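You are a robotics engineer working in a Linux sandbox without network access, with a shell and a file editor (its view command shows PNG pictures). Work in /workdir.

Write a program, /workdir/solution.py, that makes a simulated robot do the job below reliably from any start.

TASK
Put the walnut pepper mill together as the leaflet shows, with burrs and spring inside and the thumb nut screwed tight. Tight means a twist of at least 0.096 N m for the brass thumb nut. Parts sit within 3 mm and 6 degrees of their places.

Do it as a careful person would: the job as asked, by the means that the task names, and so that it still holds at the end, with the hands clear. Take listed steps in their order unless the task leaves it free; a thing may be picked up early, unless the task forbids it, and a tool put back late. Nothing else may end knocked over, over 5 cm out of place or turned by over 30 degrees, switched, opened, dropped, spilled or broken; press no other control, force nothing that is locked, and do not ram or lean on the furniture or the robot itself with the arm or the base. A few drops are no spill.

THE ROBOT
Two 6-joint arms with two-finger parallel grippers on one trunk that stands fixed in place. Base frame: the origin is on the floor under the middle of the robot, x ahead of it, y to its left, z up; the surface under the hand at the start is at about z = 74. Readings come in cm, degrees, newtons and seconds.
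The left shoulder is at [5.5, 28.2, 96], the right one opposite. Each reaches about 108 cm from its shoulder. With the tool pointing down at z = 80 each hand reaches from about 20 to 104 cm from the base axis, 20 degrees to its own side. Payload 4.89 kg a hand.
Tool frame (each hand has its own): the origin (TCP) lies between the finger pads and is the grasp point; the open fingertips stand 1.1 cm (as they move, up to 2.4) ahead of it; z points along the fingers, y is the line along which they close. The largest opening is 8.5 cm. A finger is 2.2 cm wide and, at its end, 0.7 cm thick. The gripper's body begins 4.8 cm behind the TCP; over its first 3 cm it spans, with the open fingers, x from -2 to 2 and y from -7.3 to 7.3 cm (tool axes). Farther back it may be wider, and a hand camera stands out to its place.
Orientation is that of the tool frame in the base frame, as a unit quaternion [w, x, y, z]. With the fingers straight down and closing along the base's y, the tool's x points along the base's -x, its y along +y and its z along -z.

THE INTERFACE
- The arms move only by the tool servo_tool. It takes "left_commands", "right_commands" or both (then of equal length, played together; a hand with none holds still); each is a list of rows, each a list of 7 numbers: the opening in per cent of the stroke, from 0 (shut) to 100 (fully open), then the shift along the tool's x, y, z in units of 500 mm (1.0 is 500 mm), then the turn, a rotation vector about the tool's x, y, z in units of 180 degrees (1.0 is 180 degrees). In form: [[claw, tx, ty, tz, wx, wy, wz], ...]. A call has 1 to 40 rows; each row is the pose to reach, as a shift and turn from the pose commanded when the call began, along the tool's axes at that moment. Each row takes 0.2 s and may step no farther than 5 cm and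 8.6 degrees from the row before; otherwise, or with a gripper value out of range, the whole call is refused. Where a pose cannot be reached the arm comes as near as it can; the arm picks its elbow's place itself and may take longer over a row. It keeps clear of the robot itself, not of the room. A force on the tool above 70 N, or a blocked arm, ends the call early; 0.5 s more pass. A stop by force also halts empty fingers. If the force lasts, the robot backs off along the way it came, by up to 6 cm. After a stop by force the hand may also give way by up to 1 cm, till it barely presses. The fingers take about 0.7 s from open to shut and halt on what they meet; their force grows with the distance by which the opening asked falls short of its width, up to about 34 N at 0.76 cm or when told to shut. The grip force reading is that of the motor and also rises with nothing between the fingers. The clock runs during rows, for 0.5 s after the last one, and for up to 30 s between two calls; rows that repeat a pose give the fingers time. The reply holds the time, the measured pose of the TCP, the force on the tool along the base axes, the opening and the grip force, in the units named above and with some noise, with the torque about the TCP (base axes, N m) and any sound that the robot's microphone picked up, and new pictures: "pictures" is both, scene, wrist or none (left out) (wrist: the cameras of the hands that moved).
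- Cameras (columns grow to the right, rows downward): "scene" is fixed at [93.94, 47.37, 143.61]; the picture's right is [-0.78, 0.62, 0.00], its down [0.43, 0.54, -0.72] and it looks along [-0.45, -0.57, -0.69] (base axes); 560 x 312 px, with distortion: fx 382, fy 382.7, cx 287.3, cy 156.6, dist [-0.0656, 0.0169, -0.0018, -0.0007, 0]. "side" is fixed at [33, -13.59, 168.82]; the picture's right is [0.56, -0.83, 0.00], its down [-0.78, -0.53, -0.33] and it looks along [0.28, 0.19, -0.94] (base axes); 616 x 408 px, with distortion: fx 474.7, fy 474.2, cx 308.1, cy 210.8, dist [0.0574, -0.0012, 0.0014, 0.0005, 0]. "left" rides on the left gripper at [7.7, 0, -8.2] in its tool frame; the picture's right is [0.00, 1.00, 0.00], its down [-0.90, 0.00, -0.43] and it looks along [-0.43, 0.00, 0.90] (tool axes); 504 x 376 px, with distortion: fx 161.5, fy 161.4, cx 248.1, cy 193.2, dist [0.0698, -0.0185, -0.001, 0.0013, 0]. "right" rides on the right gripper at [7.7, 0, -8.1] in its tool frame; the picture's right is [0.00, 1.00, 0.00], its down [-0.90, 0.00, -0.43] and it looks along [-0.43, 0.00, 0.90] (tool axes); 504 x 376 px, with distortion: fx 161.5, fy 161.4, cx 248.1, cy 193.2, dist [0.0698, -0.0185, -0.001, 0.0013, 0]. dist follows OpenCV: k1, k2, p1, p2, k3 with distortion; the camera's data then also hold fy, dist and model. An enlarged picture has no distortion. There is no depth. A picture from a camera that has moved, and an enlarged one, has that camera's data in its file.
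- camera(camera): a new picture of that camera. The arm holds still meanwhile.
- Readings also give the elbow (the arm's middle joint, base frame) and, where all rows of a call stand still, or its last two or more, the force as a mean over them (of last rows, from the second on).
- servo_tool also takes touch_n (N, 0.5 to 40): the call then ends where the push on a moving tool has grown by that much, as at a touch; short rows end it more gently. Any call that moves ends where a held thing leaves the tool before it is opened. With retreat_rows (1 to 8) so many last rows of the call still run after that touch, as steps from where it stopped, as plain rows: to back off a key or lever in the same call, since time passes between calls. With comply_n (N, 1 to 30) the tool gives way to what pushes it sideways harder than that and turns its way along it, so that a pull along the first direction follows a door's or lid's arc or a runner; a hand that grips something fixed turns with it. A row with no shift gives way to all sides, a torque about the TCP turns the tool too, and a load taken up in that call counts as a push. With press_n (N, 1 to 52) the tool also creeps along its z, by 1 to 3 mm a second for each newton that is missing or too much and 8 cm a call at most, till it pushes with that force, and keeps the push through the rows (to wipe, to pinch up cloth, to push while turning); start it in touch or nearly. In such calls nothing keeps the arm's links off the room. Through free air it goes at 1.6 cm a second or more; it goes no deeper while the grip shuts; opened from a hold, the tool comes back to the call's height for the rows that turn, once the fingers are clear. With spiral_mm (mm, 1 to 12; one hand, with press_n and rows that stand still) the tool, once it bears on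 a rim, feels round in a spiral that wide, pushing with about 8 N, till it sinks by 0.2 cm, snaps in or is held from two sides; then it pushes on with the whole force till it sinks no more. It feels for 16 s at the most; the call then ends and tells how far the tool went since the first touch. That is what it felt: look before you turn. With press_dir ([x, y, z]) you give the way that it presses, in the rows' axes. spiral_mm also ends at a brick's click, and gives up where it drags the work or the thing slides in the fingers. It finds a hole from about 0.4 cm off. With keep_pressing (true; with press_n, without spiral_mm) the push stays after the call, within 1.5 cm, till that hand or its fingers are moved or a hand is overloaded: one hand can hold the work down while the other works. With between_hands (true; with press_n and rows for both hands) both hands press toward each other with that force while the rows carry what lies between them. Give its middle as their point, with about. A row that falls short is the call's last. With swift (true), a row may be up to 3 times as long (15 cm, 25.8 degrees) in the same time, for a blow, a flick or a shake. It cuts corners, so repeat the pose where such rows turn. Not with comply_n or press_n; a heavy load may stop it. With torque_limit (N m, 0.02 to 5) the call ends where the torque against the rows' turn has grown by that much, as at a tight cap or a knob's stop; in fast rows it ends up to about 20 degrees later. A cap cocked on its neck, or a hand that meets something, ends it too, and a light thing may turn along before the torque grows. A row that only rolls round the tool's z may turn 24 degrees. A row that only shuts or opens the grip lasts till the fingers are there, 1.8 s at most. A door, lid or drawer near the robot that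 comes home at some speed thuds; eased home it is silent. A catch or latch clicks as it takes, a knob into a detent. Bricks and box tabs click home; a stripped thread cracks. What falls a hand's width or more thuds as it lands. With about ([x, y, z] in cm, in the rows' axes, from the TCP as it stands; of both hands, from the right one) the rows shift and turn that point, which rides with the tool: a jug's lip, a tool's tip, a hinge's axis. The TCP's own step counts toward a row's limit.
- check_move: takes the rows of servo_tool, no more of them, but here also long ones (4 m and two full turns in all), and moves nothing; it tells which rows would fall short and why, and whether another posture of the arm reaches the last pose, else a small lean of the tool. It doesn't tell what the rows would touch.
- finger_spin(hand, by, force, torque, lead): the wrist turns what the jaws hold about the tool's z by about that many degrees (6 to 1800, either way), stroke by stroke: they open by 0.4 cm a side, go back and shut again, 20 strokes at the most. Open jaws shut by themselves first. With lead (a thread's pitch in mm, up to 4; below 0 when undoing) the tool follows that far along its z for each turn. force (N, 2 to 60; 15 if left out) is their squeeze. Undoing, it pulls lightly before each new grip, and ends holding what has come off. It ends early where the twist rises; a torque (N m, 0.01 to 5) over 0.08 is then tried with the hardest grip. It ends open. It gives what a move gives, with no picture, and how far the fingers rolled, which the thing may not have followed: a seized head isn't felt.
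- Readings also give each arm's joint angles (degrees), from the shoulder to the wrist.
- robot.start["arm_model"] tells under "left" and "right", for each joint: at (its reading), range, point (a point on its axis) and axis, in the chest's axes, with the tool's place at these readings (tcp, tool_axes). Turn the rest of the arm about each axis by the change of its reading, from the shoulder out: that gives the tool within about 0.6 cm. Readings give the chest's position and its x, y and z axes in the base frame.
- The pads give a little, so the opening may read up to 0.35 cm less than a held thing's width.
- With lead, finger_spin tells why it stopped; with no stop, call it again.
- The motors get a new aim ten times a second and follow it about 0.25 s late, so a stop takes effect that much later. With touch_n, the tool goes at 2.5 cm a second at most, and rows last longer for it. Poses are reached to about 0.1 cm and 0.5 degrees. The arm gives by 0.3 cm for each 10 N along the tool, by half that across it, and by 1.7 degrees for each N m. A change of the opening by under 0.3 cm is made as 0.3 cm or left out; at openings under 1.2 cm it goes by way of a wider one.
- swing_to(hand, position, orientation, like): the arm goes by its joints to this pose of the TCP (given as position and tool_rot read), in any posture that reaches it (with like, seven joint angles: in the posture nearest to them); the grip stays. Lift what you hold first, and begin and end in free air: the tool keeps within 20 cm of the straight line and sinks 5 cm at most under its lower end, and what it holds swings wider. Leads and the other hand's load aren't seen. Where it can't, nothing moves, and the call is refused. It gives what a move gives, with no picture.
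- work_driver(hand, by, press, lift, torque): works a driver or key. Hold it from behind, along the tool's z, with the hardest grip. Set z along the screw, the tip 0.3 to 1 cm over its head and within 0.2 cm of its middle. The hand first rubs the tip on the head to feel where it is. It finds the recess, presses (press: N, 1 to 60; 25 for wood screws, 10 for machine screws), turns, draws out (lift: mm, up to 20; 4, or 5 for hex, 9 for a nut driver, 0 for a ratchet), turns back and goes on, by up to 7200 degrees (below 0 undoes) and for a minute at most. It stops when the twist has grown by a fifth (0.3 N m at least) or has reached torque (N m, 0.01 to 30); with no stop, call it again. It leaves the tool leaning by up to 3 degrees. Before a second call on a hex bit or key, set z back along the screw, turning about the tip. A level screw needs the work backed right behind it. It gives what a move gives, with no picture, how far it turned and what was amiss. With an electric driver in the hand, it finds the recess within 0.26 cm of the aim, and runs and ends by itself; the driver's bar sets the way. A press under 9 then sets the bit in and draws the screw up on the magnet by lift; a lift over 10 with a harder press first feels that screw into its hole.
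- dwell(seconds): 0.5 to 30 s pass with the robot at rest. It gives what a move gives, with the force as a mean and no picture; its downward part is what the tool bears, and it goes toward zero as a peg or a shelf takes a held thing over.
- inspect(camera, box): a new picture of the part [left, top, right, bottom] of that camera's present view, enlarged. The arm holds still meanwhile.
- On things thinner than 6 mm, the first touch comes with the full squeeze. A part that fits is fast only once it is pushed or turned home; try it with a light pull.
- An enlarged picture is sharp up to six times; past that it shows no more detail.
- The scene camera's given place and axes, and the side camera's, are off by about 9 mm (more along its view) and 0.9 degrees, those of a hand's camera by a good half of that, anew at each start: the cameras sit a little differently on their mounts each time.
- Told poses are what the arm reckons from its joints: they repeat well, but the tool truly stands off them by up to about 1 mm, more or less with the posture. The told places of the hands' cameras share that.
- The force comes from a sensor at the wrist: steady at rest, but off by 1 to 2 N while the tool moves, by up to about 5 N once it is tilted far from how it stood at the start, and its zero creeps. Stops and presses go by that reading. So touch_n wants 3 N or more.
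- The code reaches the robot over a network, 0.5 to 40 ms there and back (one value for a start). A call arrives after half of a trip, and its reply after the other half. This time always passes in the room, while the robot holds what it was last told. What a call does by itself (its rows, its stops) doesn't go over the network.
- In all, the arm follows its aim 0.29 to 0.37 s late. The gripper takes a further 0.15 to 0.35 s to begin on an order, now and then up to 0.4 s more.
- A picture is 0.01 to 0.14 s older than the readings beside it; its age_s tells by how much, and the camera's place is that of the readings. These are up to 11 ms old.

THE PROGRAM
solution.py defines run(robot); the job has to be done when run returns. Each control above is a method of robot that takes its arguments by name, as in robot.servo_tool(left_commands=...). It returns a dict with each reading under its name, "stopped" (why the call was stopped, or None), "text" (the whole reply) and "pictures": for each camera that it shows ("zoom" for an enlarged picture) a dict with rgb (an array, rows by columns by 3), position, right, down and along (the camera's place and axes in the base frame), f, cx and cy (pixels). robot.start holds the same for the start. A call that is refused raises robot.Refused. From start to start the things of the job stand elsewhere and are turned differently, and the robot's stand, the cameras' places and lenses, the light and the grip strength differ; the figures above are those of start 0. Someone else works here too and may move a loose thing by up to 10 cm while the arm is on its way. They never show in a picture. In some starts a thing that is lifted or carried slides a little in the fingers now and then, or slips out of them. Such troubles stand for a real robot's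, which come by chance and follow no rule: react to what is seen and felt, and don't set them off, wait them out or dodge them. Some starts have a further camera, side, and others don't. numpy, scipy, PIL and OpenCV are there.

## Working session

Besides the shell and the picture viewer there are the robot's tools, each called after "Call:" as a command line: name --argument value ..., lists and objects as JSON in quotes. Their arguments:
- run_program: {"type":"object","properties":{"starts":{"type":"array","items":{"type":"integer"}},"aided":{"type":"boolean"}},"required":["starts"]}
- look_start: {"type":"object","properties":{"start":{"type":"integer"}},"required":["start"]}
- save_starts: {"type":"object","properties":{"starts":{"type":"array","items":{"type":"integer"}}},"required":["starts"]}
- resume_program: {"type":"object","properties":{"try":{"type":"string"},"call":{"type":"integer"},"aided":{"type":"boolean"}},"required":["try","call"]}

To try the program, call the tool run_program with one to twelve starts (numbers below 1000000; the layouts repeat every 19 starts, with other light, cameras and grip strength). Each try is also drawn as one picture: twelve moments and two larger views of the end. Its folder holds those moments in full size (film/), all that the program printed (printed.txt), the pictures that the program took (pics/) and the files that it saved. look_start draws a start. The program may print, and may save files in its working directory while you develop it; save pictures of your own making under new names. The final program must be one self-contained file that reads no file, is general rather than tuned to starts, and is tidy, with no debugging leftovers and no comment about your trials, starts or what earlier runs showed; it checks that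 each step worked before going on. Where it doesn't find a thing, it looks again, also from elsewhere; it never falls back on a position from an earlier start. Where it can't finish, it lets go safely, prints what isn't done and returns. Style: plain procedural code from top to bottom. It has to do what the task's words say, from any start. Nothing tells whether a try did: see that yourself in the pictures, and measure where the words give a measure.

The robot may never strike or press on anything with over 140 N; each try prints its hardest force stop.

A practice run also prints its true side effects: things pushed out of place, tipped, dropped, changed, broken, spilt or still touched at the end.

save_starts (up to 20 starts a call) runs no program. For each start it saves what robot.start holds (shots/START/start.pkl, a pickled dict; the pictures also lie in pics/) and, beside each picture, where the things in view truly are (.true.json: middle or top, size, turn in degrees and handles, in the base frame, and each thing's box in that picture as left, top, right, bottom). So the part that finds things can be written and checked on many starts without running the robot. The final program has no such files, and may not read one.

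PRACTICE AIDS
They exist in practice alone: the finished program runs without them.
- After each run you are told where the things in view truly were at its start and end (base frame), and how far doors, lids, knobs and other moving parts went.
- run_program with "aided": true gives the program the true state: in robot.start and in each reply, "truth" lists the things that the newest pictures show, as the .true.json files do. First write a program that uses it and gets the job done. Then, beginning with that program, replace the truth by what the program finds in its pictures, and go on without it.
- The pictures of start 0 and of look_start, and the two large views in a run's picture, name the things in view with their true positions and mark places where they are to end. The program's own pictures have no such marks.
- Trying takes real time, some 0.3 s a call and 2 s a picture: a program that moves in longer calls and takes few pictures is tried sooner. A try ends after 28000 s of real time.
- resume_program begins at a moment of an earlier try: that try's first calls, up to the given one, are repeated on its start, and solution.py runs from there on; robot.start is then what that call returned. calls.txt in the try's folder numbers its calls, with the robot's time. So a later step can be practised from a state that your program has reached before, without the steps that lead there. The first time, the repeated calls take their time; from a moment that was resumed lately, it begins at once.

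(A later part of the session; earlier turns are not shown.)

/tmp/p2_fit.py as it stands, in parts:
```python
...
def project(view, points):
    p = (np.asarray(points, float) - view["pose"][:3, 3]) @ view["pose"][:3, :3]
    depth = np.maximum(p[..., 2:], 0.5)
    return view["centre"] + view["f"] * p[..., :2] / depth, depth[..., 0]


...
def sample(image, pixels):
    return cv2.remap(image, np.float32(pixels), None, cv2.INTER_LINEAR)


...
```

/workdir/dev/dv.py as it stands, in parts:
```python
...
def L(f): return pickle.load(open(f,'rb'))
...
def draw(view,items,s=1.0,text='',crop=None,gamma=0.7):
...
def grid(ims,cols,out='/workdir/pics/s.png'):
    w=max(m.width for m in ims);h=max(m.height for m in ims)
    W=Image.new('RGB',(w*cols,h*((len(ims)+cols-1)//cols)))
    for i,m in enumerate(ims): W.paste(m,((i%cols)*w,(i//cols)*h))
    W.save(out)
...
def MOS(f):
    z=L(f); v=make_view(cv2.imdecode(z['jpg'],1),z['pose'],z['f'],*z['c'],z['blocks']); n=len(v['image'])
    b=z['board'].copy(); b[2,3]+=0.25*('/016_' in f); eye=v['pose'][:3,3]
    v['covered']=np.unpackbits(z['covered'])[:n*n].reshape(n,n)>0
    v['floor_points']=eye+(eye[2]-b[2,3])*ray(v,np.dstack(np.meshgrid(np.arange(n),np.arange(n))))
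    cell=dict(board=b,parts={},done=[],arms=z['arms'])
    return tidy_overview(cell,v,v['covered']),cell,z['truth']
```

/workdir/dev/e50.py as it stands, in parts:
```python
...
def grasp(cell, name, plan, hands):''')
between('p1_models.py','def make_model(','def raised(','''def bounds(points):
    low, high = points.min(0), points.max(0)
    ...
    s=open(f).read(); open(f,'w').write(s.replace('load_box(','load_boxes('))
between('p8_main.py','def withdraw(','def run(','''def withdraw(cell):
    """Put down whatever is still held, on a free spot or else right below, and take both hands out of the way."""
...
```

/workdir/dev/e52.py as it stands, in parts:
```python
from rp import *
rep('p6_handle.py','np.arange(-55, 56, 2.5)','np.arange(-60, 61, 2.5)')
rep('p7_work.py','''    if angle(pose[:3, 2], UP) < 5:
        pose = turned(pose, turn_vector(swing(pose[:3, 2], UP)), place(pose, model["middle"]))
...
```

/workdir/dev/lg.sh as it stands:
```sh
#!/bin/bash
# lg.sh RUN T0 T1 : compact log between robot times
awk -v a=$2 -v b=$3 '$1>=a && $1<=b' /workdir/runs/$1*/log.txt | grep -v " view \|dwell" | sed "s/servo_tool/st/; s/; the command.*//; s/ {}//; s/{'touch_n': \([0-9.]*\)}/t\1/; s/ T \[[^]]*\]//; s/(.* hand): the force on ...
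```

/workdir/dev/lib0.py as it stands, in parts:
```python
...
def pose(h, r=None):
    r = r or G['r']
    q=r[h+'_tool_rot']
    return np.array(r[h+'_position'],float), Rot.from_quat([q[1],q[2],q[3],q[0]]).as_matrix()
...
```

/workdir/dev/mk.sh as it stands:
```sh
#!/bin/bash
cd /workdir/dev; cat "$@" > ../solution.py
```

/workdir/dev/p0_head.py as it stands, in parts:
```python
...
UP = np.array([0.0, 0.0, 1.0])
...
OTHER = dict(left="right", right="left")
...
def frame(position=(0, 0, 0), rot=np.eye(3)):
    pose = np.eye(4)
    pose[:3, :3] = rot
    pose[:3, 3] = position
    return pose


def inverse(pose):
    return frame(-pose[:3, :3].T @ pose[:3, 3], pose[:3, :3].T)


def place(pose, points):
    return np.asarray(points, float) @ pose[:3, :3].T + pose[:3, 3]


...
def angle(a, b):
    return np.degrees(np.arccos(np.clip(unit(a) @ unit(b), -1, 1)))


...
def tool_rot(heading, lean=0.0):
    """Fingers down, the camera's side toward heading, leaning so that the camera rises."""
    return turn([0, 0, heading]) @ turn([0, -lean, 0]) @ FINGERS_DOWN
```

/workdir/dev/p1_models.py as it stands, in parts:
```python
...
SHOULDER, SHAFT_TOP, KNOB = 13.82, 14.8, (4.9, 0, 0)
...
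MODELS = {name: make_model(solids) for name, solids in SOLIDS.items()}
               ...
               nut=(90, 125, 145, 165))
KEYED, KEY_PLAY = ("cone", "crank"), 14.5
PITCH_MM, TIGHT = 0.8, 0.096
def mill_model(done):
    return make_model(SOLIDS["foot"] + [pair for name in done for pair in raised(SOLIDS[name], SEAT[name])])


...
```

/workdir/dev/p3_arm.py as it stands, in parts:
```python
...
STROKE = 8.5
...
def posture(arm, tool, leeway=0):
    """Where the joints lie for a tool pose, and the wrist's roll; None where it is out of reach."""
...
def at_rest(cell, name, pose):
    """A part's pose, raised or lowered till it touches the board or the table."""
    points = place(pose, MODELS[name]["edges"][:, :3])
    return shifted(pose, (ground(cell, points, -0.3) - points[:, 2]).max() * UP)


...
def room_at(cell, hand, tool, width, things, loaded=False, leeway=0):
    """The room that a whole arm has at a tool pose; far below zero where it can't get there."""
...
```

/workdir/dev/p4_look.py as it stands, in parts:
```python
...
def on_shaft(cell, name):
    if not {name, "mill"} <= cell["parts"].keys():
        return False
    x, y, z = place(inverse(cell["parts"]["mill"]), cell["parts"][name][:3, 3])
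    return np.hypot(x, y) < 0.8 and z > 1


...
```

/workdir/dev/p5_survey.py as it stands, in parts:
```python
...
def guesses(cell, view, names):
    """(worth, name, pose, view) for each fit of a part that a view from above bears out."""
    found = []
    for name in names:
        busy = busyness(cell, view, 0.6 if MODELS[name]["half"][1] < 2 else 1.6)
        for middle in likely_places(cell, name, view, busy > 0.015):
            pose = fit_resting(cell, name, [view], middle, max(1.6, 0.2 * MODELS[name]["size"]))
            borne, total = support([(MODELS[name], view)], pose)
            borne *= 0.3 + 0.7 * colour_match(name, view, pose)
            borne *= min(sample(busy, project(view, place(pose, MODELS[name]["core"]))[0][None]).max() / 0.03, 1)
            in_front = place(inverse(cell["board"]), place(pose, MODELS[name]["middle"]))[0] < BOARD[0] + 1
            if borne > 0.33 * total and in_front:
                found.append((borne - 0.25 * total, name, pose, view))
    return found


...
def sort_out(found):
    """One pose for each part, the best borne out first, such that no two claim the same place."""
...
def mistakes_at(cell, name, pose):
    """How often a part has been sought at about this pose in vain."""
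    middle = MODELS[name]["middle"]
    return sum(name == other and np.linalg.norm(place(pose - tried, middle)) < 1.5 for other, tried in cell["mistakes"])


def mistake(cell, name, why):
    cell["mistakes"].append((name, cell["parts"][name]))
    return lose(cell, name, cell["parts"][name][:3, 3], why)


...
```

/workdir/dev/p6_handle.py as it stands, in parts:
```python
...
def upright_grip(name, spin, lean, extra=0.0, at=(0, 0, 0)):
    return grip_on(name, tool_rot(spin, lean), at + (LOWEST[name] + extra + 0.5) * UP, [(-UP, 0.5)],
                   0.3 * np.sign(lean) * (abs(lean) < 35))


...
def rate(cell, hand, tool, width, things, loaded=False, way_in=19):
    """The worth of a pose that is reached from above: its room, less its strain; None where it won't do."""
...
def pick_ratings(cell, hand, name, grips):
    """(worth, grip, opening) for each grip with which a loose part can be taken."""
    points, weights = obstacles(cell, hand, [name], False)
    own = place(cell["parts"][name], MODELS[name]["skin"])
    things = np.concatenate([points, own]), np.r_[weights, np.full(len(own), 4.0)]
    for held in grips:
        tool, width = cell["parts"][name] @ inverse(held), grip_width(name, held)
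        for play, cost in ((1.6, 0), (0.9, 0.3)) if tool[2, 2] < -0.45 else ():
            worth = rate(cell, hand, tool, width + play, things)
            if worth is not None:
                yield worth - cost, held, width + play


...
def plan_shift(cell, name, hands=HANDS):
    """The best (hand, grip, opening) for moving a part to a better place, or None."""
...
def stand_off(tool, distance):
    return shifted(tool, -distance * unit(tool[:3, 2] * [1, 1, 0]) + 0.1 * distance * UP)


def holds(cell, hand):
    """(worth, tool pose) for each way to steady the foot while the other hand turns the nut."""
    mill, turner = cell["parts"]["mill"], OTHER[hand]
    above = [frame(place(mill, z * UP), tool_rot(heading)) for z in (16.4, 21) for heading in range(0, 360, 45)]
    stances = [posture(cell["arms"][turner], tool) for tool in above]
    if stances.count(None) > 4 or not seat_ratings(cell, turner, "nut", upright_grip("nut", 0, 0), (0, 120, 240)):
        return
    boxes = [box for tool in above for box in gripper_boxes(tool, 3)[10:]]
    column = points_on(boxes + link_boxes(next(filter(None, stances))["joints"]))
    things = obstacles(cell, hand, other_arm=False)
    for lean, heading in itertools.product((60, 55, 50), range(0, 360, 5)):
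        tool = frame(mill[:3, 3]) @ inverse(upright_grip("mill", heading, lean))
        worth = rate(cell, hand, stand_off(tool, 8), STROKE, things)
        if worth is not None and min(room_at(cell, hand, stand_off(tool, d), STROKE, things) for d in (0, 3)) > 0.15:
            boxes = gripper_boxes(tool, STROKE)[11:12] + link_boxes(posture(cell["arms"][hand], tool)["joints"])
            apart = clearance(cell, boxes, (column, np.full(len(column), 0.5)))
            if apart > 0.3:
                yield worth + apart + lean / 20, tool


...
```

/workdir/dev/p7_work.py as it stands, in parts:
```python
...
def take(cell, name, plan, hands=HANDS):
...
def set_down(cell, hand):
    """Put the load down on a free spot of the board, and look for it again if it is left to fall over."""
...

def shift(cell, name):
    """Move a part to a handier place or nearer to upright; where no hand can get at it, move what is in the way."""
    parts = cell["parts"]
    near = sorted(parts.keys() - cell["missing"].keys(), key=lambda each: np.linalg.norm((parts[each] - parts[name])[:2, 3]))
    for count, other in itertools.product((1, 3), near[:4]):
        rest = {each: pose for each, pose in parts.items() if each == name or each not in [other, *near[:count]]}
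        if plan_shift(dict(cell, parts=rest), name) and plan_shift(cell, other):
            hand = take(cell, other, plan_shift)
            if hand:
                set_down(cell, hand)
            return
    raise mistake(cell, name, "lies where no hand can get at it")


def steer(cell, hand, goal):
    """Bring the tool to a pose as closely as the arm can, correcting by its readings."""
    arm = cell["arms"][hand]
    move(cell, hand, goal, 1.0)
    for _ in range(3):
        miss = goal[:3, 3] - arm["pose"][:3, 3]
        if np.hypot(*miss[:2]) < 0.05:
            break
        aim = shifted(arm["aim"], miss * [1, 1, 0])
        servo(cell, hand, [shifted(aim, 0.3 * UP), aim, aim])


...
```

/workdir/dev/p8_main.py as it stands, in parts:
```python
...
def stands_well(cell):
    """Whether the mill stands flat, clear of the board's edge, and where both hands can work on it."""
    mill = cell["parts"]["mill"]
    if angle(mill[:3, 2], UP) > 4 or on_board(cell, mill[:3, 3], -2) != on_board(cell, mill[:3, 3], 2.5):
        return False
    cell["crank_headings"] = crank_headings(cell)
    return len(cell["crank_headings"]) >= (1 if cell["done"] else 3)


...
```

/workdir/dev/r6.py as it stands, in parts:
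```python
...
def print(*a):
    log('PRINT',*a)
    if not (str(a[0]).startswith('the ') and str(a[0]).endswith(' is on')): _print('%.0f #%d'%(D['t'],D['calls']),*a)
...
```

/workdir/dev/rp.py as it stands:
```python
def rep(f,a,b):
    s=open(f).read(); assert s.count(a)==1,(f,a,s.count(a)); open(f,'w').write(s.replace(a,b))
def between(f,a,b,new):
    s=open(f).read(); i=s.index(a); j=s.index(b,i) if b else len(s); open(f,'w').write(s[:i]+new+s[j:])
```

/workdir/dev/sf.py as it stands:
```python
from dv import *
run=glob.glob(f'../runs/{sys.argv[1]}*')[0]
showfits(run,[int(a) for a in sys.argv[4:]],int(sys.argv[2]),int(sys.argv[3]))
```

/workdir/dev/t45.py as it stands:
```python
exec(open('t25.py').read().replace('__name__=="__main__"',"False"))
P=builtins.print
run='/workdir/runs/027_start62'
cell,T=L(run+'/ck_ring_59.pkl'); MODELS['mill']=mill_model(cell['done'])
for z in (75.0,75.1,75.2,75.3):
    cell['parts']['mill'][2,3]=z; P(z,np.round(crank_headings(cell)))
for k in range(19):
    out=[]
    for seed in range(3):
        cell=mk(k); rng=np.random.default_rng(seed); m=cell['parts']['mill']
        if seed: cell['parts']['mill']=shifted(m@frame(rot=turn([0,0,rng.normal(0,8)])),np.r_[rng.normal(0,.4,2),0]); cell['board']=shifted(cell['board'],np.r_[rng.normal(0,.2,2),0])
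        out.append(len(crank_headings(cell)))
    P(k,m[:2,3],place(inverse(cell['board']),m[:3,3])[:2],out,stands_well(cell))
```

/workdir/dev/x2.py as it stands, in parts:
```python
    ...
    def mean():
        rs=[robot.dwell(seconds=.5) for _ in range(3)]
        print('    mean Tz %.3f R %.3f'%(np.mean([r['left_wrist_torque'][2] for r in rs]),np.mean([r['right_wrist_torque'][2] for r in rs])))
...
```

```bash
cd /workdir/dev; for r in 62 67 68 69 70 71 72 73 74 75 76 100; do echo "== $r"; grep guesses ../runs/028_start$r/log.txt | head -2 | tr ';' '\n' | grep -i "spring" | tr '\n' ';' | cut -c1-400; echo; done
```

```text
== 62
 spring 3 [73.  -4.8 76.3] t0; spring 3 [74.7 14.  75.8] t90; spring 3 [73.  -4.8 76.3] t0; spring 4 [78.1 11.8 75.8] t90; spring 4 [73.2 -5.  76.4] t0; spring 4 [73.2 -5.  76.4] t0; spring 4 [73.2 -5.  76.3] t0; spring 1 [58.8 -6.9 75.8] t89; spring 1 [ 72.9 -26.9  75.8] t86;

== 67
 spring 4 [65.5 -2.1 76.4] t0; spring 1 [53.2 -4.3 76.3] t0; spring 4 [65.5 -2.1 76.3] t0; spring 2 [45.9  5.5 75.8] t92; spring 4 [65.5 -2.1 76.4] t0; spring 1 [ 56.5 -30.6  74.6] t91; spring 2 [ 58.  -29.7  75.8] t91; spring 2 [ 57.9 -30.1  75.8] t91; spring 4 [65.5 -2.1 76.4] t0;

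== 68
 spring 2 [84.8 19.7 75.8] t89; spring 1 [59.8  6.7 74.6] t90; spring 3 [84.8 18.  75.8] t89; spring 3 [84.8 20.3 75.8] t90; spring 1 [85.1 15.6 75.8] t89; spring 3 [ 89.6 -10.2  76.4] t0; spring 2 [60.1 -6.6 74.6] t89; spring 4 [ 90.3 -10.1  75.2] t0; spring 3 [ 89.6 -10.2  76.4] t0;

== 69
 spring 6 [71.4 -3.8 76.3] t0; spring 3 [ 60.3 -11.7  75.8] t90; spring 2 [ 58.9 -10.1  75.8] t90; spring 1 [58.4 -8.8 75.8] t89; spring 4 [44.2 -3.6 74.6] t94; spring 2 [59.  -6.9 75.8] t90; spring 2 [ 47.4 -28.6  75.8] t90; spring 3 [71.  -3.  75.8] t89; spring 2 [ 52.1 -10.3  75.8] t90; spring 2 [57.5 -6.4 75.8] t90;

== 70
 spring 4 [74.3  6.3 76.3] t0; spring 2 [88.5  9.6 75.8] t89; spring 4 [84.4 12.5 75.8] t90; spring 1 [65.8 12.4 75.8] t90; spring 3 [83.9 10.7 75.8] t90;50.9 guesses spring 1 [85.8 -8.3 75.8] t94; spring 1 [85.  -6.  75.8] t89;

== 71
 spring 4 [79.3  7.  76.3] t0; spring 2 [58.1 15.  75.8] t92; spring 3 [66.5  2.3 75.8] t92; spring 2 [68.  -1.  75.8] t90; spring 2 [68.4  2.9 75.8] t89; spring 2 [78.5  8.5 75.8] t87; spring 4 [68.5  3.7 75.8] t91; spring 4 [66.9  4.4 75.8] t89; spring 3 [78.2  8.2 75.8] t91;

== 72
 spring 4 [76.1 -3.2 76.4] t0; spring 3 [ 64.4 -14.   75.8] t91; spring 3 [ 62.  -13.4  75.8] t92; spring 2 [ 54.5 -12.   75.8] t88; spring 3 [ 64.  -13.2  75.8] t91; spring 3 [ 54.9 -11.7  75.8] t89; spring 3 [ 64.1 -12.6  75.8] t91; spring 2 [ 64.3 -12.1  75.8] t89; spring 2 [ 62.5 -11.9  75.8] t89;

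== 73
 spring 3 [55.8  7.7 74.6] t92; spring 2 [65.9  6.  75.8] t91; spring 3 [68.6 -2.6 75.8] t89; spring 3 [66.4 -3.4 75.8] t91; spring 3 [69.3 -4.3 75.8] t91; spring 3 [76.9 -9.4 76.3] t0; spring 3 [68.4 -1.9 75.8] t91; spring 2 [66.4 -0.7 75.8] t91; spring 3 [76.9 -9.4 76.4] t0;

== 74
 spring 3 [53.  -6.6 75.8] t91; spring 2 [62.9 -4.5 75.8] t90; spring 3 [60.9 -5.  75.8] t91; spring 4 [ 66.6 -14.7  76.4] t0; spring 2 [61.1 -2.9 75.8] t91; spring 2 [52.7 -5.9 75.8] t88;

== 75
 spring 3 [55.5  3.2 75.8] t91; spring 3 [70.4  8.6 75.8] t90; spring 3 [70.1  7.  75.8] t90; spring 2 [43.4 -0.1 74.6] t92; spring 2 [73.4  6.8 75.8] t90; spring 4 [ 73.6 -16.1  76.4] t0; spring 2 [ 65.9 -14.9  75.8] t91;

== 76
 spring 1 [53.3  5.2 75.8] t90; spring 2 [61.1 -3.  75.8] t90; spring 2 [62.8 -2.2 75.8] t90; spring 1 [64.3 -5.1 75.8] t90; spring 4 [ 64.1 -17.7  76.3] t0; spring 2 [ 75.9 -16.5  75.8] t92; spring 1 [61.3 -1.6 75.8] t91; spring 4 [ 64.1 -17.7  76.3] t0; spring 2 [ 59.6 -17.4  75.8] t92;

== 100
 spring 3 [73.4 -5.  76.3] t0; spring 3 [75.  14.  75.8] t90; spring 1 [58.6 -6.4 75.8] t90; spring 3 [73.4 -5.  76.3] t0; spring 4 [73.4 -5.  76.3] t0; spring 1 [58.2 -7.6 75.8] t91; spring 3 [73.1 -4.6 75.8] t90;
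```

```bash
cd /workdir/dev; sed -n 30,60p dv.py; ls ../runs/028_start62/mos* ../runs/028_start70/mos* ../runs/028_start73/mos*; cat t39.py | head -40
```

```text
def grid(ims,cols,out='/workdir/pics/s.png'):
    w=max(m.width for m in ims);h=max(m.height for m in ims)
    W=Image.new('RGB',(w*cols,h*((len(ims)+cols-1)//cols)))
    for i,m in enumerate(ims): W.paste(m,((i%cols)*w,(i//cols)*h))
    W.save(out)
NAMES={'mill foot':'foot','white cone burr':'cone','grey ring burr':'ring','steel spring':'spring','walnut barrel':'barrel','brass bearing disc':'disc','walnut mill head':'head','brass crank':'crank','brass thumb nut':'nut'}
def truth_pose(t):
    p=np.array(t['centre'],float); p[2]=t['foot_top_z'][0]
    if t['name']=='brass crank': p-=2.4*level(t['yaw'])
    return frame(p,turn([0,0,t['yaw']]))
def rect(view,pose,xr,yr,s=150,step=.2,plane='xy',z=0,gamma=.7):
    xs=np.arange(xr[0],xr[1],1/s); ys=np.arange(yr[1],yr[0],-1/s)
    X,Y=np.meshgrid(xs,ys); P=np.dstack([X,Y,0*X+z] if plane=='xy' else [X,0*X+z,Y])
    u=np.float32(project(view,place(pose,P))[0])
    im=cv2.remap(view.get('rgb',view['image']),u,None,cv2.INTER_CUBIC)
    m=Image.fromarray(np.uint8(255*(np.clip(im,0,255)/255.)**gamma)).convert('RGBA'); ov=Image.new('RGBA',m.size,(0,0,0,0)); d=ImageDraw.Draw(ov)
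    for x in np.arange(np.ceil(xr[0]/step)*step,xr[1],step):
        d.line([((x-xr[0])*s,0),((x-xr[0])*s,m.height)],fill=(0,255,255,60)); d.text(((x-xr[0])*s+2,2),'%g'%round(x,2),fill=(255,0,255,255))
    for y in np.arange(np.ceil(yr[0]/step)*step,yr[1],step):
        d.line([(0,(yr[1]-y)*s),(m.width,(yr[1]-y)*s)],fill=(0,255,255,60)); d.text((2,(yr[1]-y)*s+1),'%g'%round(y,2),fill=(255,0,255,255))
    return Image.alpha_composite(m,ov).convert('RGB')
def RV(run,i):
    z=L(f'{run}/v{i:03d}.pkl'); v=make_view(cv2.imdecode(z['jpg'],1),z['pose'],z['f'],*z['c'],z['blocks']); v['z']=z; v['id']=i; return v
def fit_items(run):
    for nm,vs,pose,q in L(run+'/fits.pkl'):
        M=MODELS[nm] if isinstance(nm,str) else None
        yield nm,M,vs,pose,q
def fixc(solids):
    return [tuple(s and (dict(s,section=CIRCLE) if len(s['section'][0])==48 else s) for s in p) for p in solids]
def showfits(run,ids,s=378,cols=4):
    ims=[]; seen={}
../runs/028_start62/mos_121.pkl
../runs/028_start62/mos_129.pkl
../runs/028_start62/mos_182.pkl
../runs/028_start62/mos_190.pkl
../runs/028_start62/mos_20.pkl
../runs/028_start62/mos_28.pkl
../runs/028_start62/mos_303.pkl
../runs/028_start62/mos_311.pkl
../runs/028_start62/mos_376.pkl
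../runs/028_start62/mos_384.pkl
../runs/028_start70/mos_131.pkl
../runs/028_start70/mos_139.pkl
../runs/028_start70/mos_193.pkl
../runs/028_start70/mos_20.pkl
../runs/028_start70/mos_201.pkl
../runs/028_start70/mos_28.pkl
../runs/028_start73/mos_129.pkl
../runs/028_start73/mos_137.pkl
../runs/028_start73/mos_20.pkl
../runs/028_start73/mos_28.pkl
from dv import *
import dv,re
variant=sys.argv[1]; names=sys.argv[2].split(',')
src=open('p5_survey.py').read()
TOPPLED['nut']=(90,125,145,165)
if variant!='0':
    reach,nms,cnt=variant.split(',')
    src=src.replace('max(0.7, 0.2 *','max(%s, 0.2 *'%reach).replace('> 2.5 for other','> %s for other'%nms).replace('len(places) < 4','len(places) < %s'%cnt)
exec(src,dv.__dict__)
seen=set(); res={n:[] for n in names}; t0=time.time()
for f in sorted(glob.glob('../runs/02[2-5]*/mos_*.pkl')):
    z=L(f); eye=z['pose'][:3,3]; T=z['truth']; todo=[]
    for n in names:
        t=T[n]; c=np.array(t['centre'])
        key=(f.split('/')[2],n,tuple(np.round(eye[:2]/3)),tuple(np.round(c)))
        if key in seen or np.abs(c-eye)[:2].max()>16 or np.linalg.norm(c[:2]-T['foot']['centre'][:2])<2.6 or c[2]>80.5: continue
        seen.add(key); todo.append(n)
    if not todo: continue
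    v,cell,_=MOS(f)
    for n in todo:
        c=np.array(T[n]['centre'])
        if blocked(v,c[None])[0]: continue
        g=sorted(dv.guesses(cell,v,[n]),key=lambda x:-x[0])
        d=[np.linalg.norm((place(p,MODELS[n]['middle'])-c)[:2]) for _,_,p,_ in g]
        rank=next((k for k,x in enumerate(d) if x<.6),None)
        res[n].append(rank)
        if rank!=0: print(f[8:],n,'tilt',T[n]['tilt'],'rank',rank,'worth',[round(x[0],1) for x in g],'d',np.round(d,1),flush=True)
for n,r in res.items(): print(n,len(r),'first',r.count(0),'missed',r.count(None))
print('%.0f s'%(time.time()-t0))
```

```bash
cd /workdir/dev; cat > t53.py <<'EOF'
from dv import *
ims=[]
for f in ('028_start62/mos_20','028_start70/mos_20','028_start73/mos_20'):
    v,cell,_=MOS('../runs/'+f+'.pkl'); g=guesses(cell,v,['mill','spring']); parts=sort_out(g)
    print(f,v['pose'][:3,3],[(n,round(w,1),np.round(place(p,MODELS[n]['middle']),1),round(angle(p[:3,2],UP))) for w,n,p,_ in sorted(g,key=lambda x:-x[0]) if n=='spring'])
    print({n:p[:3,3] for n,p in parts.items()})
    ims.append(draw(v,[(MODELS[n],p) for w,n,p,_ in g if n=='spring'],500,crop=(place(parts['mill'],4*UP),11)))
grid(ims,3)
EOF
OMP_NUM_THREADS=1 python t53.py
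```

```text
Traceback (most recent call last):
  File "/workdir/dev/t53.py", line 4, in <module>
    v,cell,_=MOS('../runs/'+f+'.pkl'); g=guesses(cell,v,['mill','spring']); parts=sort_out(g)
                                         ~~~~~~~^^^^^^^^^^^^^^^^^^^^^^^^^^
  File "/workdir/dev/p5_survey.py", line 175, in guesses
    busy = busyness(cell, view, 0.6 if MODELS[name]["half"][1] < 2 else 1.6)
                                       ~~~~~~^^^^^^
KeyError: 'mill'
```

View /workdir/pics/s.png

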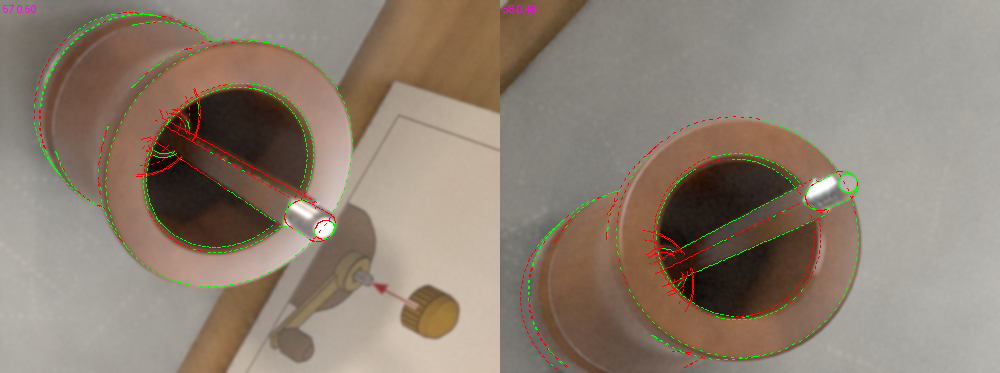

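```bash
cd /workdir/dev; sed -i "s/^ims=\[\]/ims=[]; MODELS['mill']=mill_model([])/" t53.py; OMP_NUM_THREADS=1 python t53.py
```

```text
028_start62/mos_20 [ 55.252  12.314 115.383] [('spring', np.float64(3.8), array([78.1, 11.8, 75.8]), 90), ('spring', np.float64(3.4), array([73. , -4.8, 76.3]), 0), ('spring', np.float64(3.3), array([73. , -4.8, 76.3]), 0), ('spring', np.float64(3.2), array([74.7, 14. , 75.8]), 90)]
{'mill': array([73.591, 13.173, 75.195]), 'spring': array([78.059, 12.99 , 75.838])}
028_start70/mos_20 [ 65.421  13.619 115.598] [('spring', np.float64(3.7), array([74.3,  6.3, 76.3]), 0), ('spring', np.float64(3.7), array([84.4, 12.5, 75.8]), 90), ('spring', np.float64(3.4), array([83.9, 10.7, 75.8]), 90), ('spring', np.float64(2.5), array([88.5,  9.6, 75.8]), 89), ('spring', np.float64(0.9), array([65.8, 12.4, 75.8]), 90)]
{'mill': array([83.144, 11.742, 75.196]), 'spring': array([74.29 ,  6.324, 75.15 ])}
028_start73/mos_20 [ 60.281  14.314 115.179] [('spring', np.float64(3.4), array([68.6, -2.6, 75.8]), 89), ('spring', np.float64(3.3), array([55.8,  7.7, 74.6]), 92), ('spring', np.float64(3.0), array([66.4, -3.4, 75.8]), 91), ('spring', np.float64(2.5), array([69.3, -4.3, 75.8]), 91), ('spring', np.float64(1.8), array([65.9,  6. , 75.8]), 91)]
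{'mill': array([67.295, -2.141, 75.202]), 'spring': array([54.618,  7.663, 74.674])}
```

View /workdir/pics/s.png

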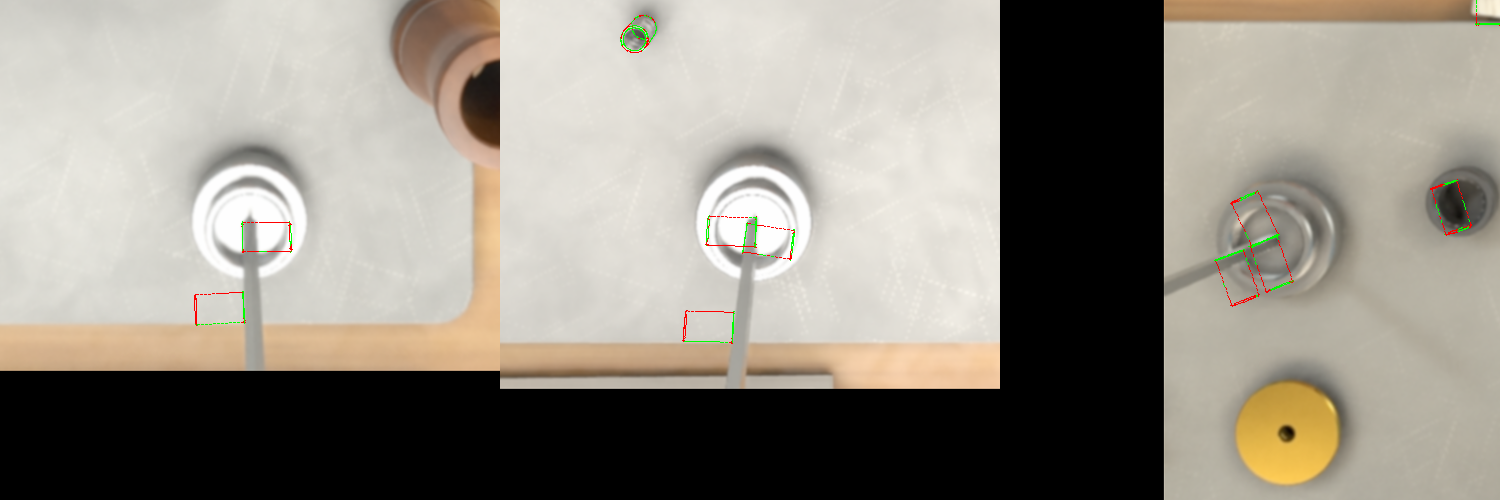

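```bash
cd /workdir/dev; cat > t54.py <<'EOF'
from dv import *
import dv
MODELS['mill']=mill_model([])
seen=set(); part=int(sys.argv[1]); out=[]
for k,f in enumerate(sorted(glob.glob('../runs/02[2-8]*/mos_*.pkl'))):
    z=L(f); eye=z['pose'][:3,3]; T=z['truth']
    if 'spring' not in T: continue
    t=T['spring']; c=np.array(t['centre'])
    key=(f.split('/')[2],tuple(np.round(eye[:2]/3)),tuple(np.round(c)))
    if key in seen or np.linalg.norm(c[:2]-T['foot']['centre'][:2])<2.6 or c[2]>80.5: continue
    seen.add(key)
    if len(seen)%2!=part: continue
    v,cell,_=MOS(f)
    for w,n,p,_ in guesses(cell,v,['spring']):
        m=place(p,MODELS['spring']['middle']); core=MODELS['spring']['core']
        col=sample(v['image'],project(v,place(p,core))[0][None])/v['grey']; h,s,l=cv2.cvtColor(np.float32(col),cv2.COLOR_RGB2HSV)[0].T
        other=min(np.linalg.norm(m[:2]-T[o]['centre'][:2])-r for o,r in dict(foot=2.8,cone=1,ring=1.6,barrel=2.8,disc=2.5,head=2.6,crank=2,nut=1).items())
        out.append((f[8:],np.linalg.norm((m-c)[:2])<.9,w,angle(p[:3,2],UP),t['tilt'],other,l,s))
pickle.dump(out,open('t54_%d.pkl'%part,'wb'))
EOF
export OMP_NUM_THREADS=1; (python t54.py 0 &) ; python t54.py 1; sleep 15; cat > t55.py <<'EOF'
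from dv import *
o=L('t54_0.pkl')+L('t54_1.pkl')
for thr in (.06,.1,.15):
    sc=lambda e: ((e[7]<.3)&(np.abs(e[6]-1)>thr)).mean()
    print(thr,'true',np.percentile([sc(e) for e in o if e[1]],[0,2,5,10,25,50]),'ghost free',np.percentile([sc(e) for e in o if not e[1] and e[5]>.3],[10,25,50,75,90,100]))
sc=lambda e: ((e[7]<.3)&(np.abs(e[6]-1)>.1)).mean()
print('true',sum(e[1] for e in o),'worth',np.percentile([e[2] for e in o if e[1]],[0,5,25,50]))
for e in o:
    if not e[1] and e[5]>.3 and e[2]>2 or e[1] and (sc(e)<.5 or e[4]>20): print(e[0],e[1],'w %.1f tilt %.0f/%.0f apart %.1f score %.2f light %s'%(e[2],e[3],e[4],e[5],sc(e),np.percentile(e[6],[10,50,90])))
EOF
python t55.py
```

```text
0.06 true [0.59  0.598 0.644 0.681 0.78  0.877] ghost free [0.313 0.388 0.557 0.907 0.975 1.   ]
0.1 true [0.3   0.392 0.478 0.507 0.667 0.763] ghost free [0.182 0.318 0.385 0.599 0.903 1.   ]
0.15 true [0.167 0.214 0.276 0.34  0.522 0.653] ghost free [0.002 0.183 0.318 0.399 0.713 1.   ]
true 103 worth [2.658 2.983 3.383 3.743]
024_start12/mos_210.pkl False w 2.1 tilt 90/0 apart 0.6 score 0.91 light [0.588 0.808 0.878]
024_start12/mos_210.pkl False w 2.6 tilt 90/0 apart 1.1 score 1.00 light [0.764 0.803 0.818]
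025_start46/mos_156.pkl False w 2.3 tilt 90/0 apart 1.2 score 0.71 light [1.074 1.115 1.136]
027_start58/mos_28.pkl False w 2.1 tilt 88/0 apart 6.4 score 0.63 light [0.424 0.741 0.997]
027_start60/mos_137.pkl False w 2.3 tilt 90/0 apart 1.3 score 0.34 light [0.676 0.954 0.969]
027_start60/mos_28.pkl False w 2.3 tilt 90/0 apart 1.5 score 0.19 light [1.065 1.084 1.107]
027_start60/mos_28.pkl False w 2.2 tilt 90/0 apart 2.2 score 0.30 light [0.801 1.016 1.063]
027_start61/mos_28.pkl False w 2.1 tilt 90/0 apart 0.7 score 0.73 light [0.659 1.076 1.135]
027_start81/mos_20.pkl False w 2.3 tilt 90/0 apart 1.8 score 1.00 light [0.637 0.697 0.763]
028_start71/mos_28.pkl False w 2.2 tilt 87/0 apart 8.1 score 0.60 light [0.    0.814 0.995]
028_start71/mos_28.pkl False w 2.6 tilt 91/0 apart 7.8 score 0.47 light [0.    0.911 1.029]
024_start12/mos_20.pkl True w 5.7 tilt 0/0 apart 6.8 score 0.30 light [0.821 0.969 1.075]
024_start12/mos_20.pkl True w 5.7 tilt 0/0 apart 6.8 score 0.30 light [0.822 0.97  1.074]
024_start18/mos_20.pkl False w 2.9 tilt 91/0 apart 1.8 score 0.00 light [0.932 0.947 0.959]
024_start44/mos_20.pkl True w 3.9 tilt 0/0 apart 4.3 score 0.49 light [0.746 0.91  1.041]
024_start44/mos_20.pkl True w 3.9 tilt 0/0 apart 4.3 score 0.49 light [0.746 0.91  1.041]
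025_start18/mos_20.pkl False w 3.0 tilt 90/0 apart 1.8 score 0.00 light [0.929 0.95  0.961]
025_start43/mos_105.pkl False w 2.3 tilt 90/0 apart 1.0 score 0.37 light [0.644 0.927 0.988]
025_start43/mos_105.pkl False w 2.2 tilt 90/0 apart 0.7 score 0.57 light [0.865 0.905 1.148]
025_start53/mos_20.pkl False w 2.3 tilt 89/0 apart 1.1 score 0.31 light [0.724 0.985 1.019]
027_start61/mos_20.pkl False w 2.1 tilt 90/0 apart 1.1 score 0.33 light [0.723 1.    1.015]
027_start62/mos_108.pkl True w 3.2 tilt 0/0 apart 12.1 score 0.39 light [0.784 0.92  1.053]
027_start62/mos_108.pkl True w 3.5 tilt 0/0 apart 12.1 score 0.49 light [0.772 0.908 1.048]
027_start62/mos_108.pkl False w 2.2 tilt 91/0 apart 3.0 score 1.00 light [0.576 0.661 0.695]
027_start62/mos_206.pkl True w 4.2 tilt 0/0 apart 16.1 score 0.48 light [0.777 0.914 1.042]
027_start62/mos_206.pkl True w 4.0 tilt 0/0 apart 16.3 score 0.44 light [0.717 0.915 1.025]
028_start68/mos_102.pkl True w 3.4 tilt 1/0 apart 8.6 score 0.50 light [0.718 0.992 1.145]
028_start68/mos_102.pkl True w 2.8 tilt 0/0 apart 9.2 score 0.48 light [0.716 0.995 1.146]
028_start69/mos_20.pkl False w 2.5 tilt 90/0 apart 1.4 score 0.59 light [1.06  1.11  1.129]
028_start70/mos_131.pkl False w 3.3 tilt 91/0 apart 2.9 score 0.03 light [0.911 0.942 0.959]
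028_start70/mos_131.pkl False w 2.7 tilt 91/0 apart 0.9 score 0.35 light [0.618 0.921 0.934]
028_start70/mos_20.pkl False w 2.5 tilt 89/0 apart 2.9 score 0.03 light [0.915 0.944 0.964]
028_start71/mos_20.pkl False w 2.3 tilt 90/0 apart 1.3 score 0.33 light [0.736 0.982 1.019]
028_start73/mos_129.pkl False w 2.2 tilt 91/0 apart 1.0 score 0.39 light [0.641 0.931 1.033]
028_start73/mos_129.pkl False w 2.4 tilt 90/0 apart 1.1 score 0.41 light [0.652 0.95  1.024]
028_start76/mos_20.pkl False w 2.3 tilt 91/0 apart 2.5 score 0.40 light [0.713 0.981 1.025]
```

```bash
cd /workdir/dev; cat > t56.py <<'EOF'
from dv import *
run,name=sys.argv[1],sys.argv[2]; a,b=int(sys.argv[3]),int(sys.argv[4])
for i in range(a,b+1):
    f='../runs/%s/v%03d.pkl'%(run,i)
    if os.path.exists(f):
        z=L(f); t=z['truth'][name]; print(i,z['hand'],z['tool'][:3,3],'w',z['width'],t['centre'],t['foot_top_z'],'tilt',t['tilt'],'yaw',t['yaw'])
EOF
python t56.py 028_start62 crank 101 122; python sf.py 028_start62 400 4 102 103 104 105; ./lg.sh 028_start62 700 800 200 | grep -v " st " | cut -c1-200
```

```text
101 right [61.022  7.764 94.5  ] w 1.52 [50.1, 7.5, 75.9] [73.9, 77.8] tilt 15 yaw -163.0
102 left [51.888  8.36  94.579] w 3.41 [50.1, 7.5, 75.9] [73.9, 77.8] tilt 15 yaw -163.0
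103 left [52.071  8.259 81.408] w 3.41 [50.1, 7.5, 75.9] [73.9, 77.8] tilt 15 yaw -163.0
104 left [65.303  6.905 94.483] w 1.47 [49.8, 6.2, 75.8] [74.0, 77.7] tilt 14 yaw -168.0
105 left [65.739 -6.868 94.506] w 1.47 [49.8, 6.2, 75.8] [74.0, 77.7] tilt 14 yaw -168.0
118 left [51.461  7.101 94.594] w 3.37 [49.8, 6.2, 75.8] [74.0, 77.7] tilt 14 yaw -168.0
119 left [50.86   6.723 81.209] w 3.37 [49.8, 6.2, 75.8] [74.0, 77.7] tilt 14 yaw -168.0
120 left [51.336  6.461 80.299] w 1.8 [49.8, 6.2, 78.3] [76.4, 80.2] tilt 14 yaw -167.0
121 left [66.267  9.146 94.808] w 1.8 [68.3, 8.4, 93.2] [92.0, 94.3] tilt 2 yaw -15.0
122 left [72.39  -1.808 94.759] w 1.8 [74.5, -2.6, 93.1] [92.0, 94.3] tilt 2 yaw -15.0
703.9    fit [] [104, 105] 0.14 [63.39 -1.82 75.52] z [-0.03  0.13  0.99] yaw 103.5
703.9    fit [] [104, 105] 0.18 [62.66  0.24 76.1 ] z [0.01 0.   1.  ] yaw 103.0
703.9    fit ['mill'] [104, 105] 0.57 [62.63  0.3  75.12] z [-0. -0.  1.] yaw -106.6
703.9 == find_on_shaft ['left', 'crank'] -> None
710.1 guesses mill 35 [62.5  0.3 82.6] t0; mill 35 [62.5  0.3 82.6] t0; mill 34 [62.5  0.3 82.6] t0; mill 35 [62.5  0.3 82.6] t0; mill 7 [68.3 -8.6 78.6] t103; crank 11 [49.5  6.3 76.1] t16; crank 7 [
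746.4 guesses mill 13 [62.7  0.2 82.6] t0; nut 13 [ 48.1 -16.3  75. ] t164; nut 5 [ 47.5 -16.2  75. ] t146; nut 12 [ 48.2 -16.3  75. ] t165; nut 13 [ 48.1 -16.3  75. ] t164; nut 7 [ 47.7 -15.7  75. ] 
746.4 checkpoint crank 311
746.4 == stands_well [] -> True
782.8    rest crank [118] 0.67 [52.12  6.7  75.37] z [-0.19  0.01  0.98] yaw -167.8
799.7    rest crank [118, 119] 0.60 [52.24  6.72 75.25] z [-0.23  0.03  0.97] yaw -168.2
```

View /workdir/pics/s.png

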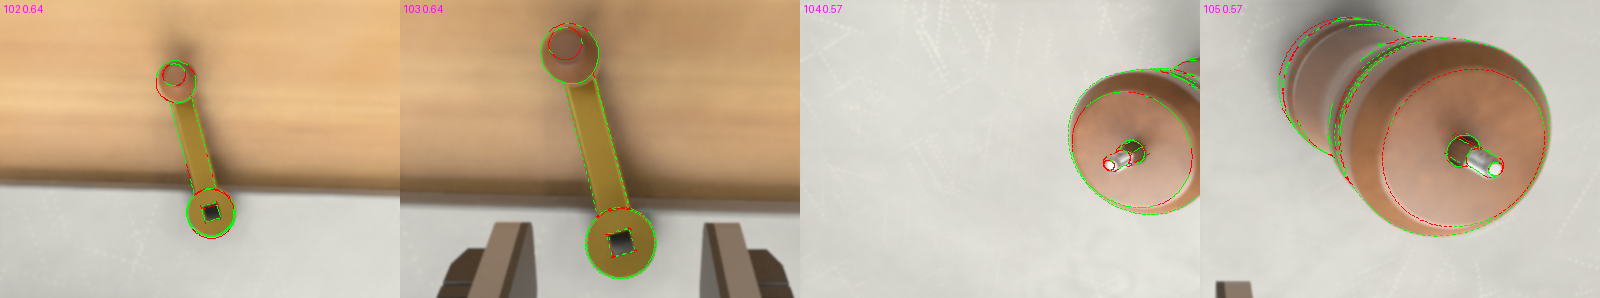

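```bash
cd /workdir/dev; export OMP_NUM_THREADS=1; cat > e53.py <<'EOF'
from rp import *
rep('p6_handle.py','''    """(worth, tool pose) for each way to steady the foot while the other hand turns the nut."""
    mill, turner = cell["parts"]["mill"], OTHER[hand]
''','''    """(worth, tool pose) for each way to steady the foot from a hand's own side while the other turns the nut."""
    mill, turner = at_rest(cell, "mill", cell["parts"]["mill"]), OTHER[hand]
''')
rep('p6_handle.py','''    for lean, heading in itertools.product((60, 55, 50), range(0, 360, 5)):
        tool = frame(mill[:3, 3]) @ inverse(upright_grip("mill", heading, lean))
''','''    for heading in np.arange(70, 131, 5) * -cell["arms"][hand]["side"]:
        tool = frame(mill[:3, 3]) @ inverse(upright_grip("mill", heading, 60))
''')
rep('p6_handle.py','''        if worth is not None and min(room_at(cell, hand, stand_off(tool, d), STROKE, things) for d in (0, 3)) > 0.15:
''','''        room = min(room_at(cell, hand, stand_off(tool, distance), STROKE, things) for distance in (0, 3))
        if worth is not None and room > 0.15:
''')
rep('p6_handle.py','yield worth + apart + lean / 20, tool','yield worth + room + apart, tool')
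rep('p8_main.py','''    return len(cell["crank_headings"]) >= (1 if cell["done"] else 3)
''','''    if cell["done"]:
        return bool(cell["crank_headings"])
    above = frame(place(mill, (SHAFT_TOP + 9) * UP), tool_rot(180))
    return len(cell["crank_headings"]) >= 3 and all(posture(arm, above) for arm in cell["arms"].values())
''')
rep('p6_handle.py','''            worth = rate(cell, hand, tool, width + play, things)
''','''            worth = rate(cell, hand, tool, width + play, things, way_in=3 if on_shaft(cell, name) else 19)
''')
rep('p1_models.py','("cone", "crank"), 14.5','("cone", "crank"), 12.5')
rep('p5_survey.py','''            if borne > 0.33 * total and in_front:
                found.append((borne - 0.25 * total, name, pose, view))
''','''            if borne > 0.33 * total and in_front:
                like_any_edge = name == "spring" and abs(pose[2, 2]) < 0.5
                found.append(((borne - 0.25 * total) * (0.6 if like_any_edge else 1), name, pose, view))
''')
between('p7_work.py','def shift(','def steer(','''def shift(cell, name):
    """Move a part to a handier place or nearer to upright.

    Where no hand can get at it, it is first looked for again; if it is still there, what is in the way is moved.
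    """
    parts = cell["parts"]
    near = sorted(parts.keys() - cell["missing"].keys(), key=lambda n: np.linalg.norm((parts[n] - parts[name])[:2, 3]))
    for count, other in itertools.product((1, 3), near[:4] if mistakes_at(cell, name, parts[name]) else [name]):
        rest = {each: pose for each, pose in parts.items() if each == name or each not in [other, *near[:count]]}
        if plan_shift(dict(cell, parts=rest), name) and plan_shift(cell, other):
            hand = take(cell, other, plan_shift)
            if hand:
                set_down(cell, hand)
            return
    raise mistake(cell, name, "lies where no hand can get at it")


''')
EOF
python e53.py; python t45.py
```

```text
75.0 [-130.  -40.   50.  140.]
75.1 [-130.  -40.   50.  140.]
75.2 [-130.  -40.   50.  140.]
75.3 [-130.  -40.   50.  140.]
0 [61.8 -2.1] [-3.512  4.54 ] [4, 4, 4] True
1 [70.8 15.9] [10.388 11.04 ] [3, 0, 3] False
2 [66.6 17.9] [-3.412  7.94 ] [4, 4, 4] True
3 [ 61.7 -18.6] [-3.612 -6.96 ] [4, 4, 4] True
4 [61.3  1.3] [-3.012 -0.36 ] [4, 4, 4] True
5 [73.9 13.2] [ 8.588 16.54 ] [4, 4, 4] False
6 [62.1 18.9] [-3.212 15.54 ] [4, 4, 4] True
7 [76.2  4.6] [10.888 16.24 ] [3, 3, 3] True
8 [57.7 -2.4] [-2.612 -5.76 ] [4, 4, 4] True
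9 [ 66.1 -15.3] [ -4.212 -13.66 ] [4, 4, 4] True
10 [ 56.8 -29.7] [ -3.512 -28.06 ] [3, 3, 3] False
11 [84.1 18.8] [ 8.788 15.44 ] [3, 0, 3] False
12 [57.5 -8.6] [-3.012 -0.36 ] [4, 4, 4] True
13 [83.2 11.7] [ 7.888 13.34 ] [3, 3, 3] False
14 [67.3  3. ] [-3.012 -0.36 ] [4, 4, 4] True
15 [ 63.1 -13.1] [-2.212 -1.46 ] [4, 4, 4] True
16 [67.3 -2. ] [-3.012 -0.36 ] [4, 4, 4] True
17 [61.7 -4.2] [-3.612 -2.56 ] [4, 4, 4] True
18 [69.2  7.9] [ 8.888 14.54 ] [4, 4, 4] True
```

```bash
cd /workdir/dev; export OMP_NUM_THREADS=1; (python dry.py "[1,5,7,30]" 0 0 0 > d1.txt 2>&1 &) ; python dry.py "[11,13,18,32]" 0.03 0 0 > d2.txt 2>&1; sleep 5; cat d1.txt d2.txt; ./mk.sh p[0-9]_*.py dbg.py r6.py
```

```text
1 1 PRINT the mill is put together | t 848 calls 242 cpu 41 moves mill slips 0
5 5 PRINT the mill is put together | t 929 calls 275 cpu 51 moves mill nut nut slips 0
7 7 PRINT the mill is put together | t 843 calls 230 cpu 32 moves  slips 0
11 30 PRINT the mill is put together | t 928 calls 271 cpu 46 moves mill cone cone slips 0
11 11 PRINT the mill is put together | t 925 calls 271 cpu 46 moves mill cone cone slips 0
      1 x !! room -0.82 right [67.271  9.556 77.259] cone w 2.3063541186066754
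      1 x !! room -0.48 right [67.271  9.556 77.259] None w 3.5063541186066756
13 13 PRINT the mill is put together | t 886 calls 255 cpu 42 moves mill nut slips 0
18 18 PRINT the mill is put together | t 1101 calls 336 cpu 91 moves barrel head head slips 4
      1 x !! room -0.33 left [57.501 -0.482 84.062] None w 0
13 32 PRINT the mill is put together | t 1023 calls 307 cpu 59 moves mill crank nut slips 2
      1 x !! room -2.39 left [66.489 11.767 77.075] crank w 1.8091211277635342
      1 x !! room -2.11 left [66.489 11.767 77.075] None w 3.009121127763534
```

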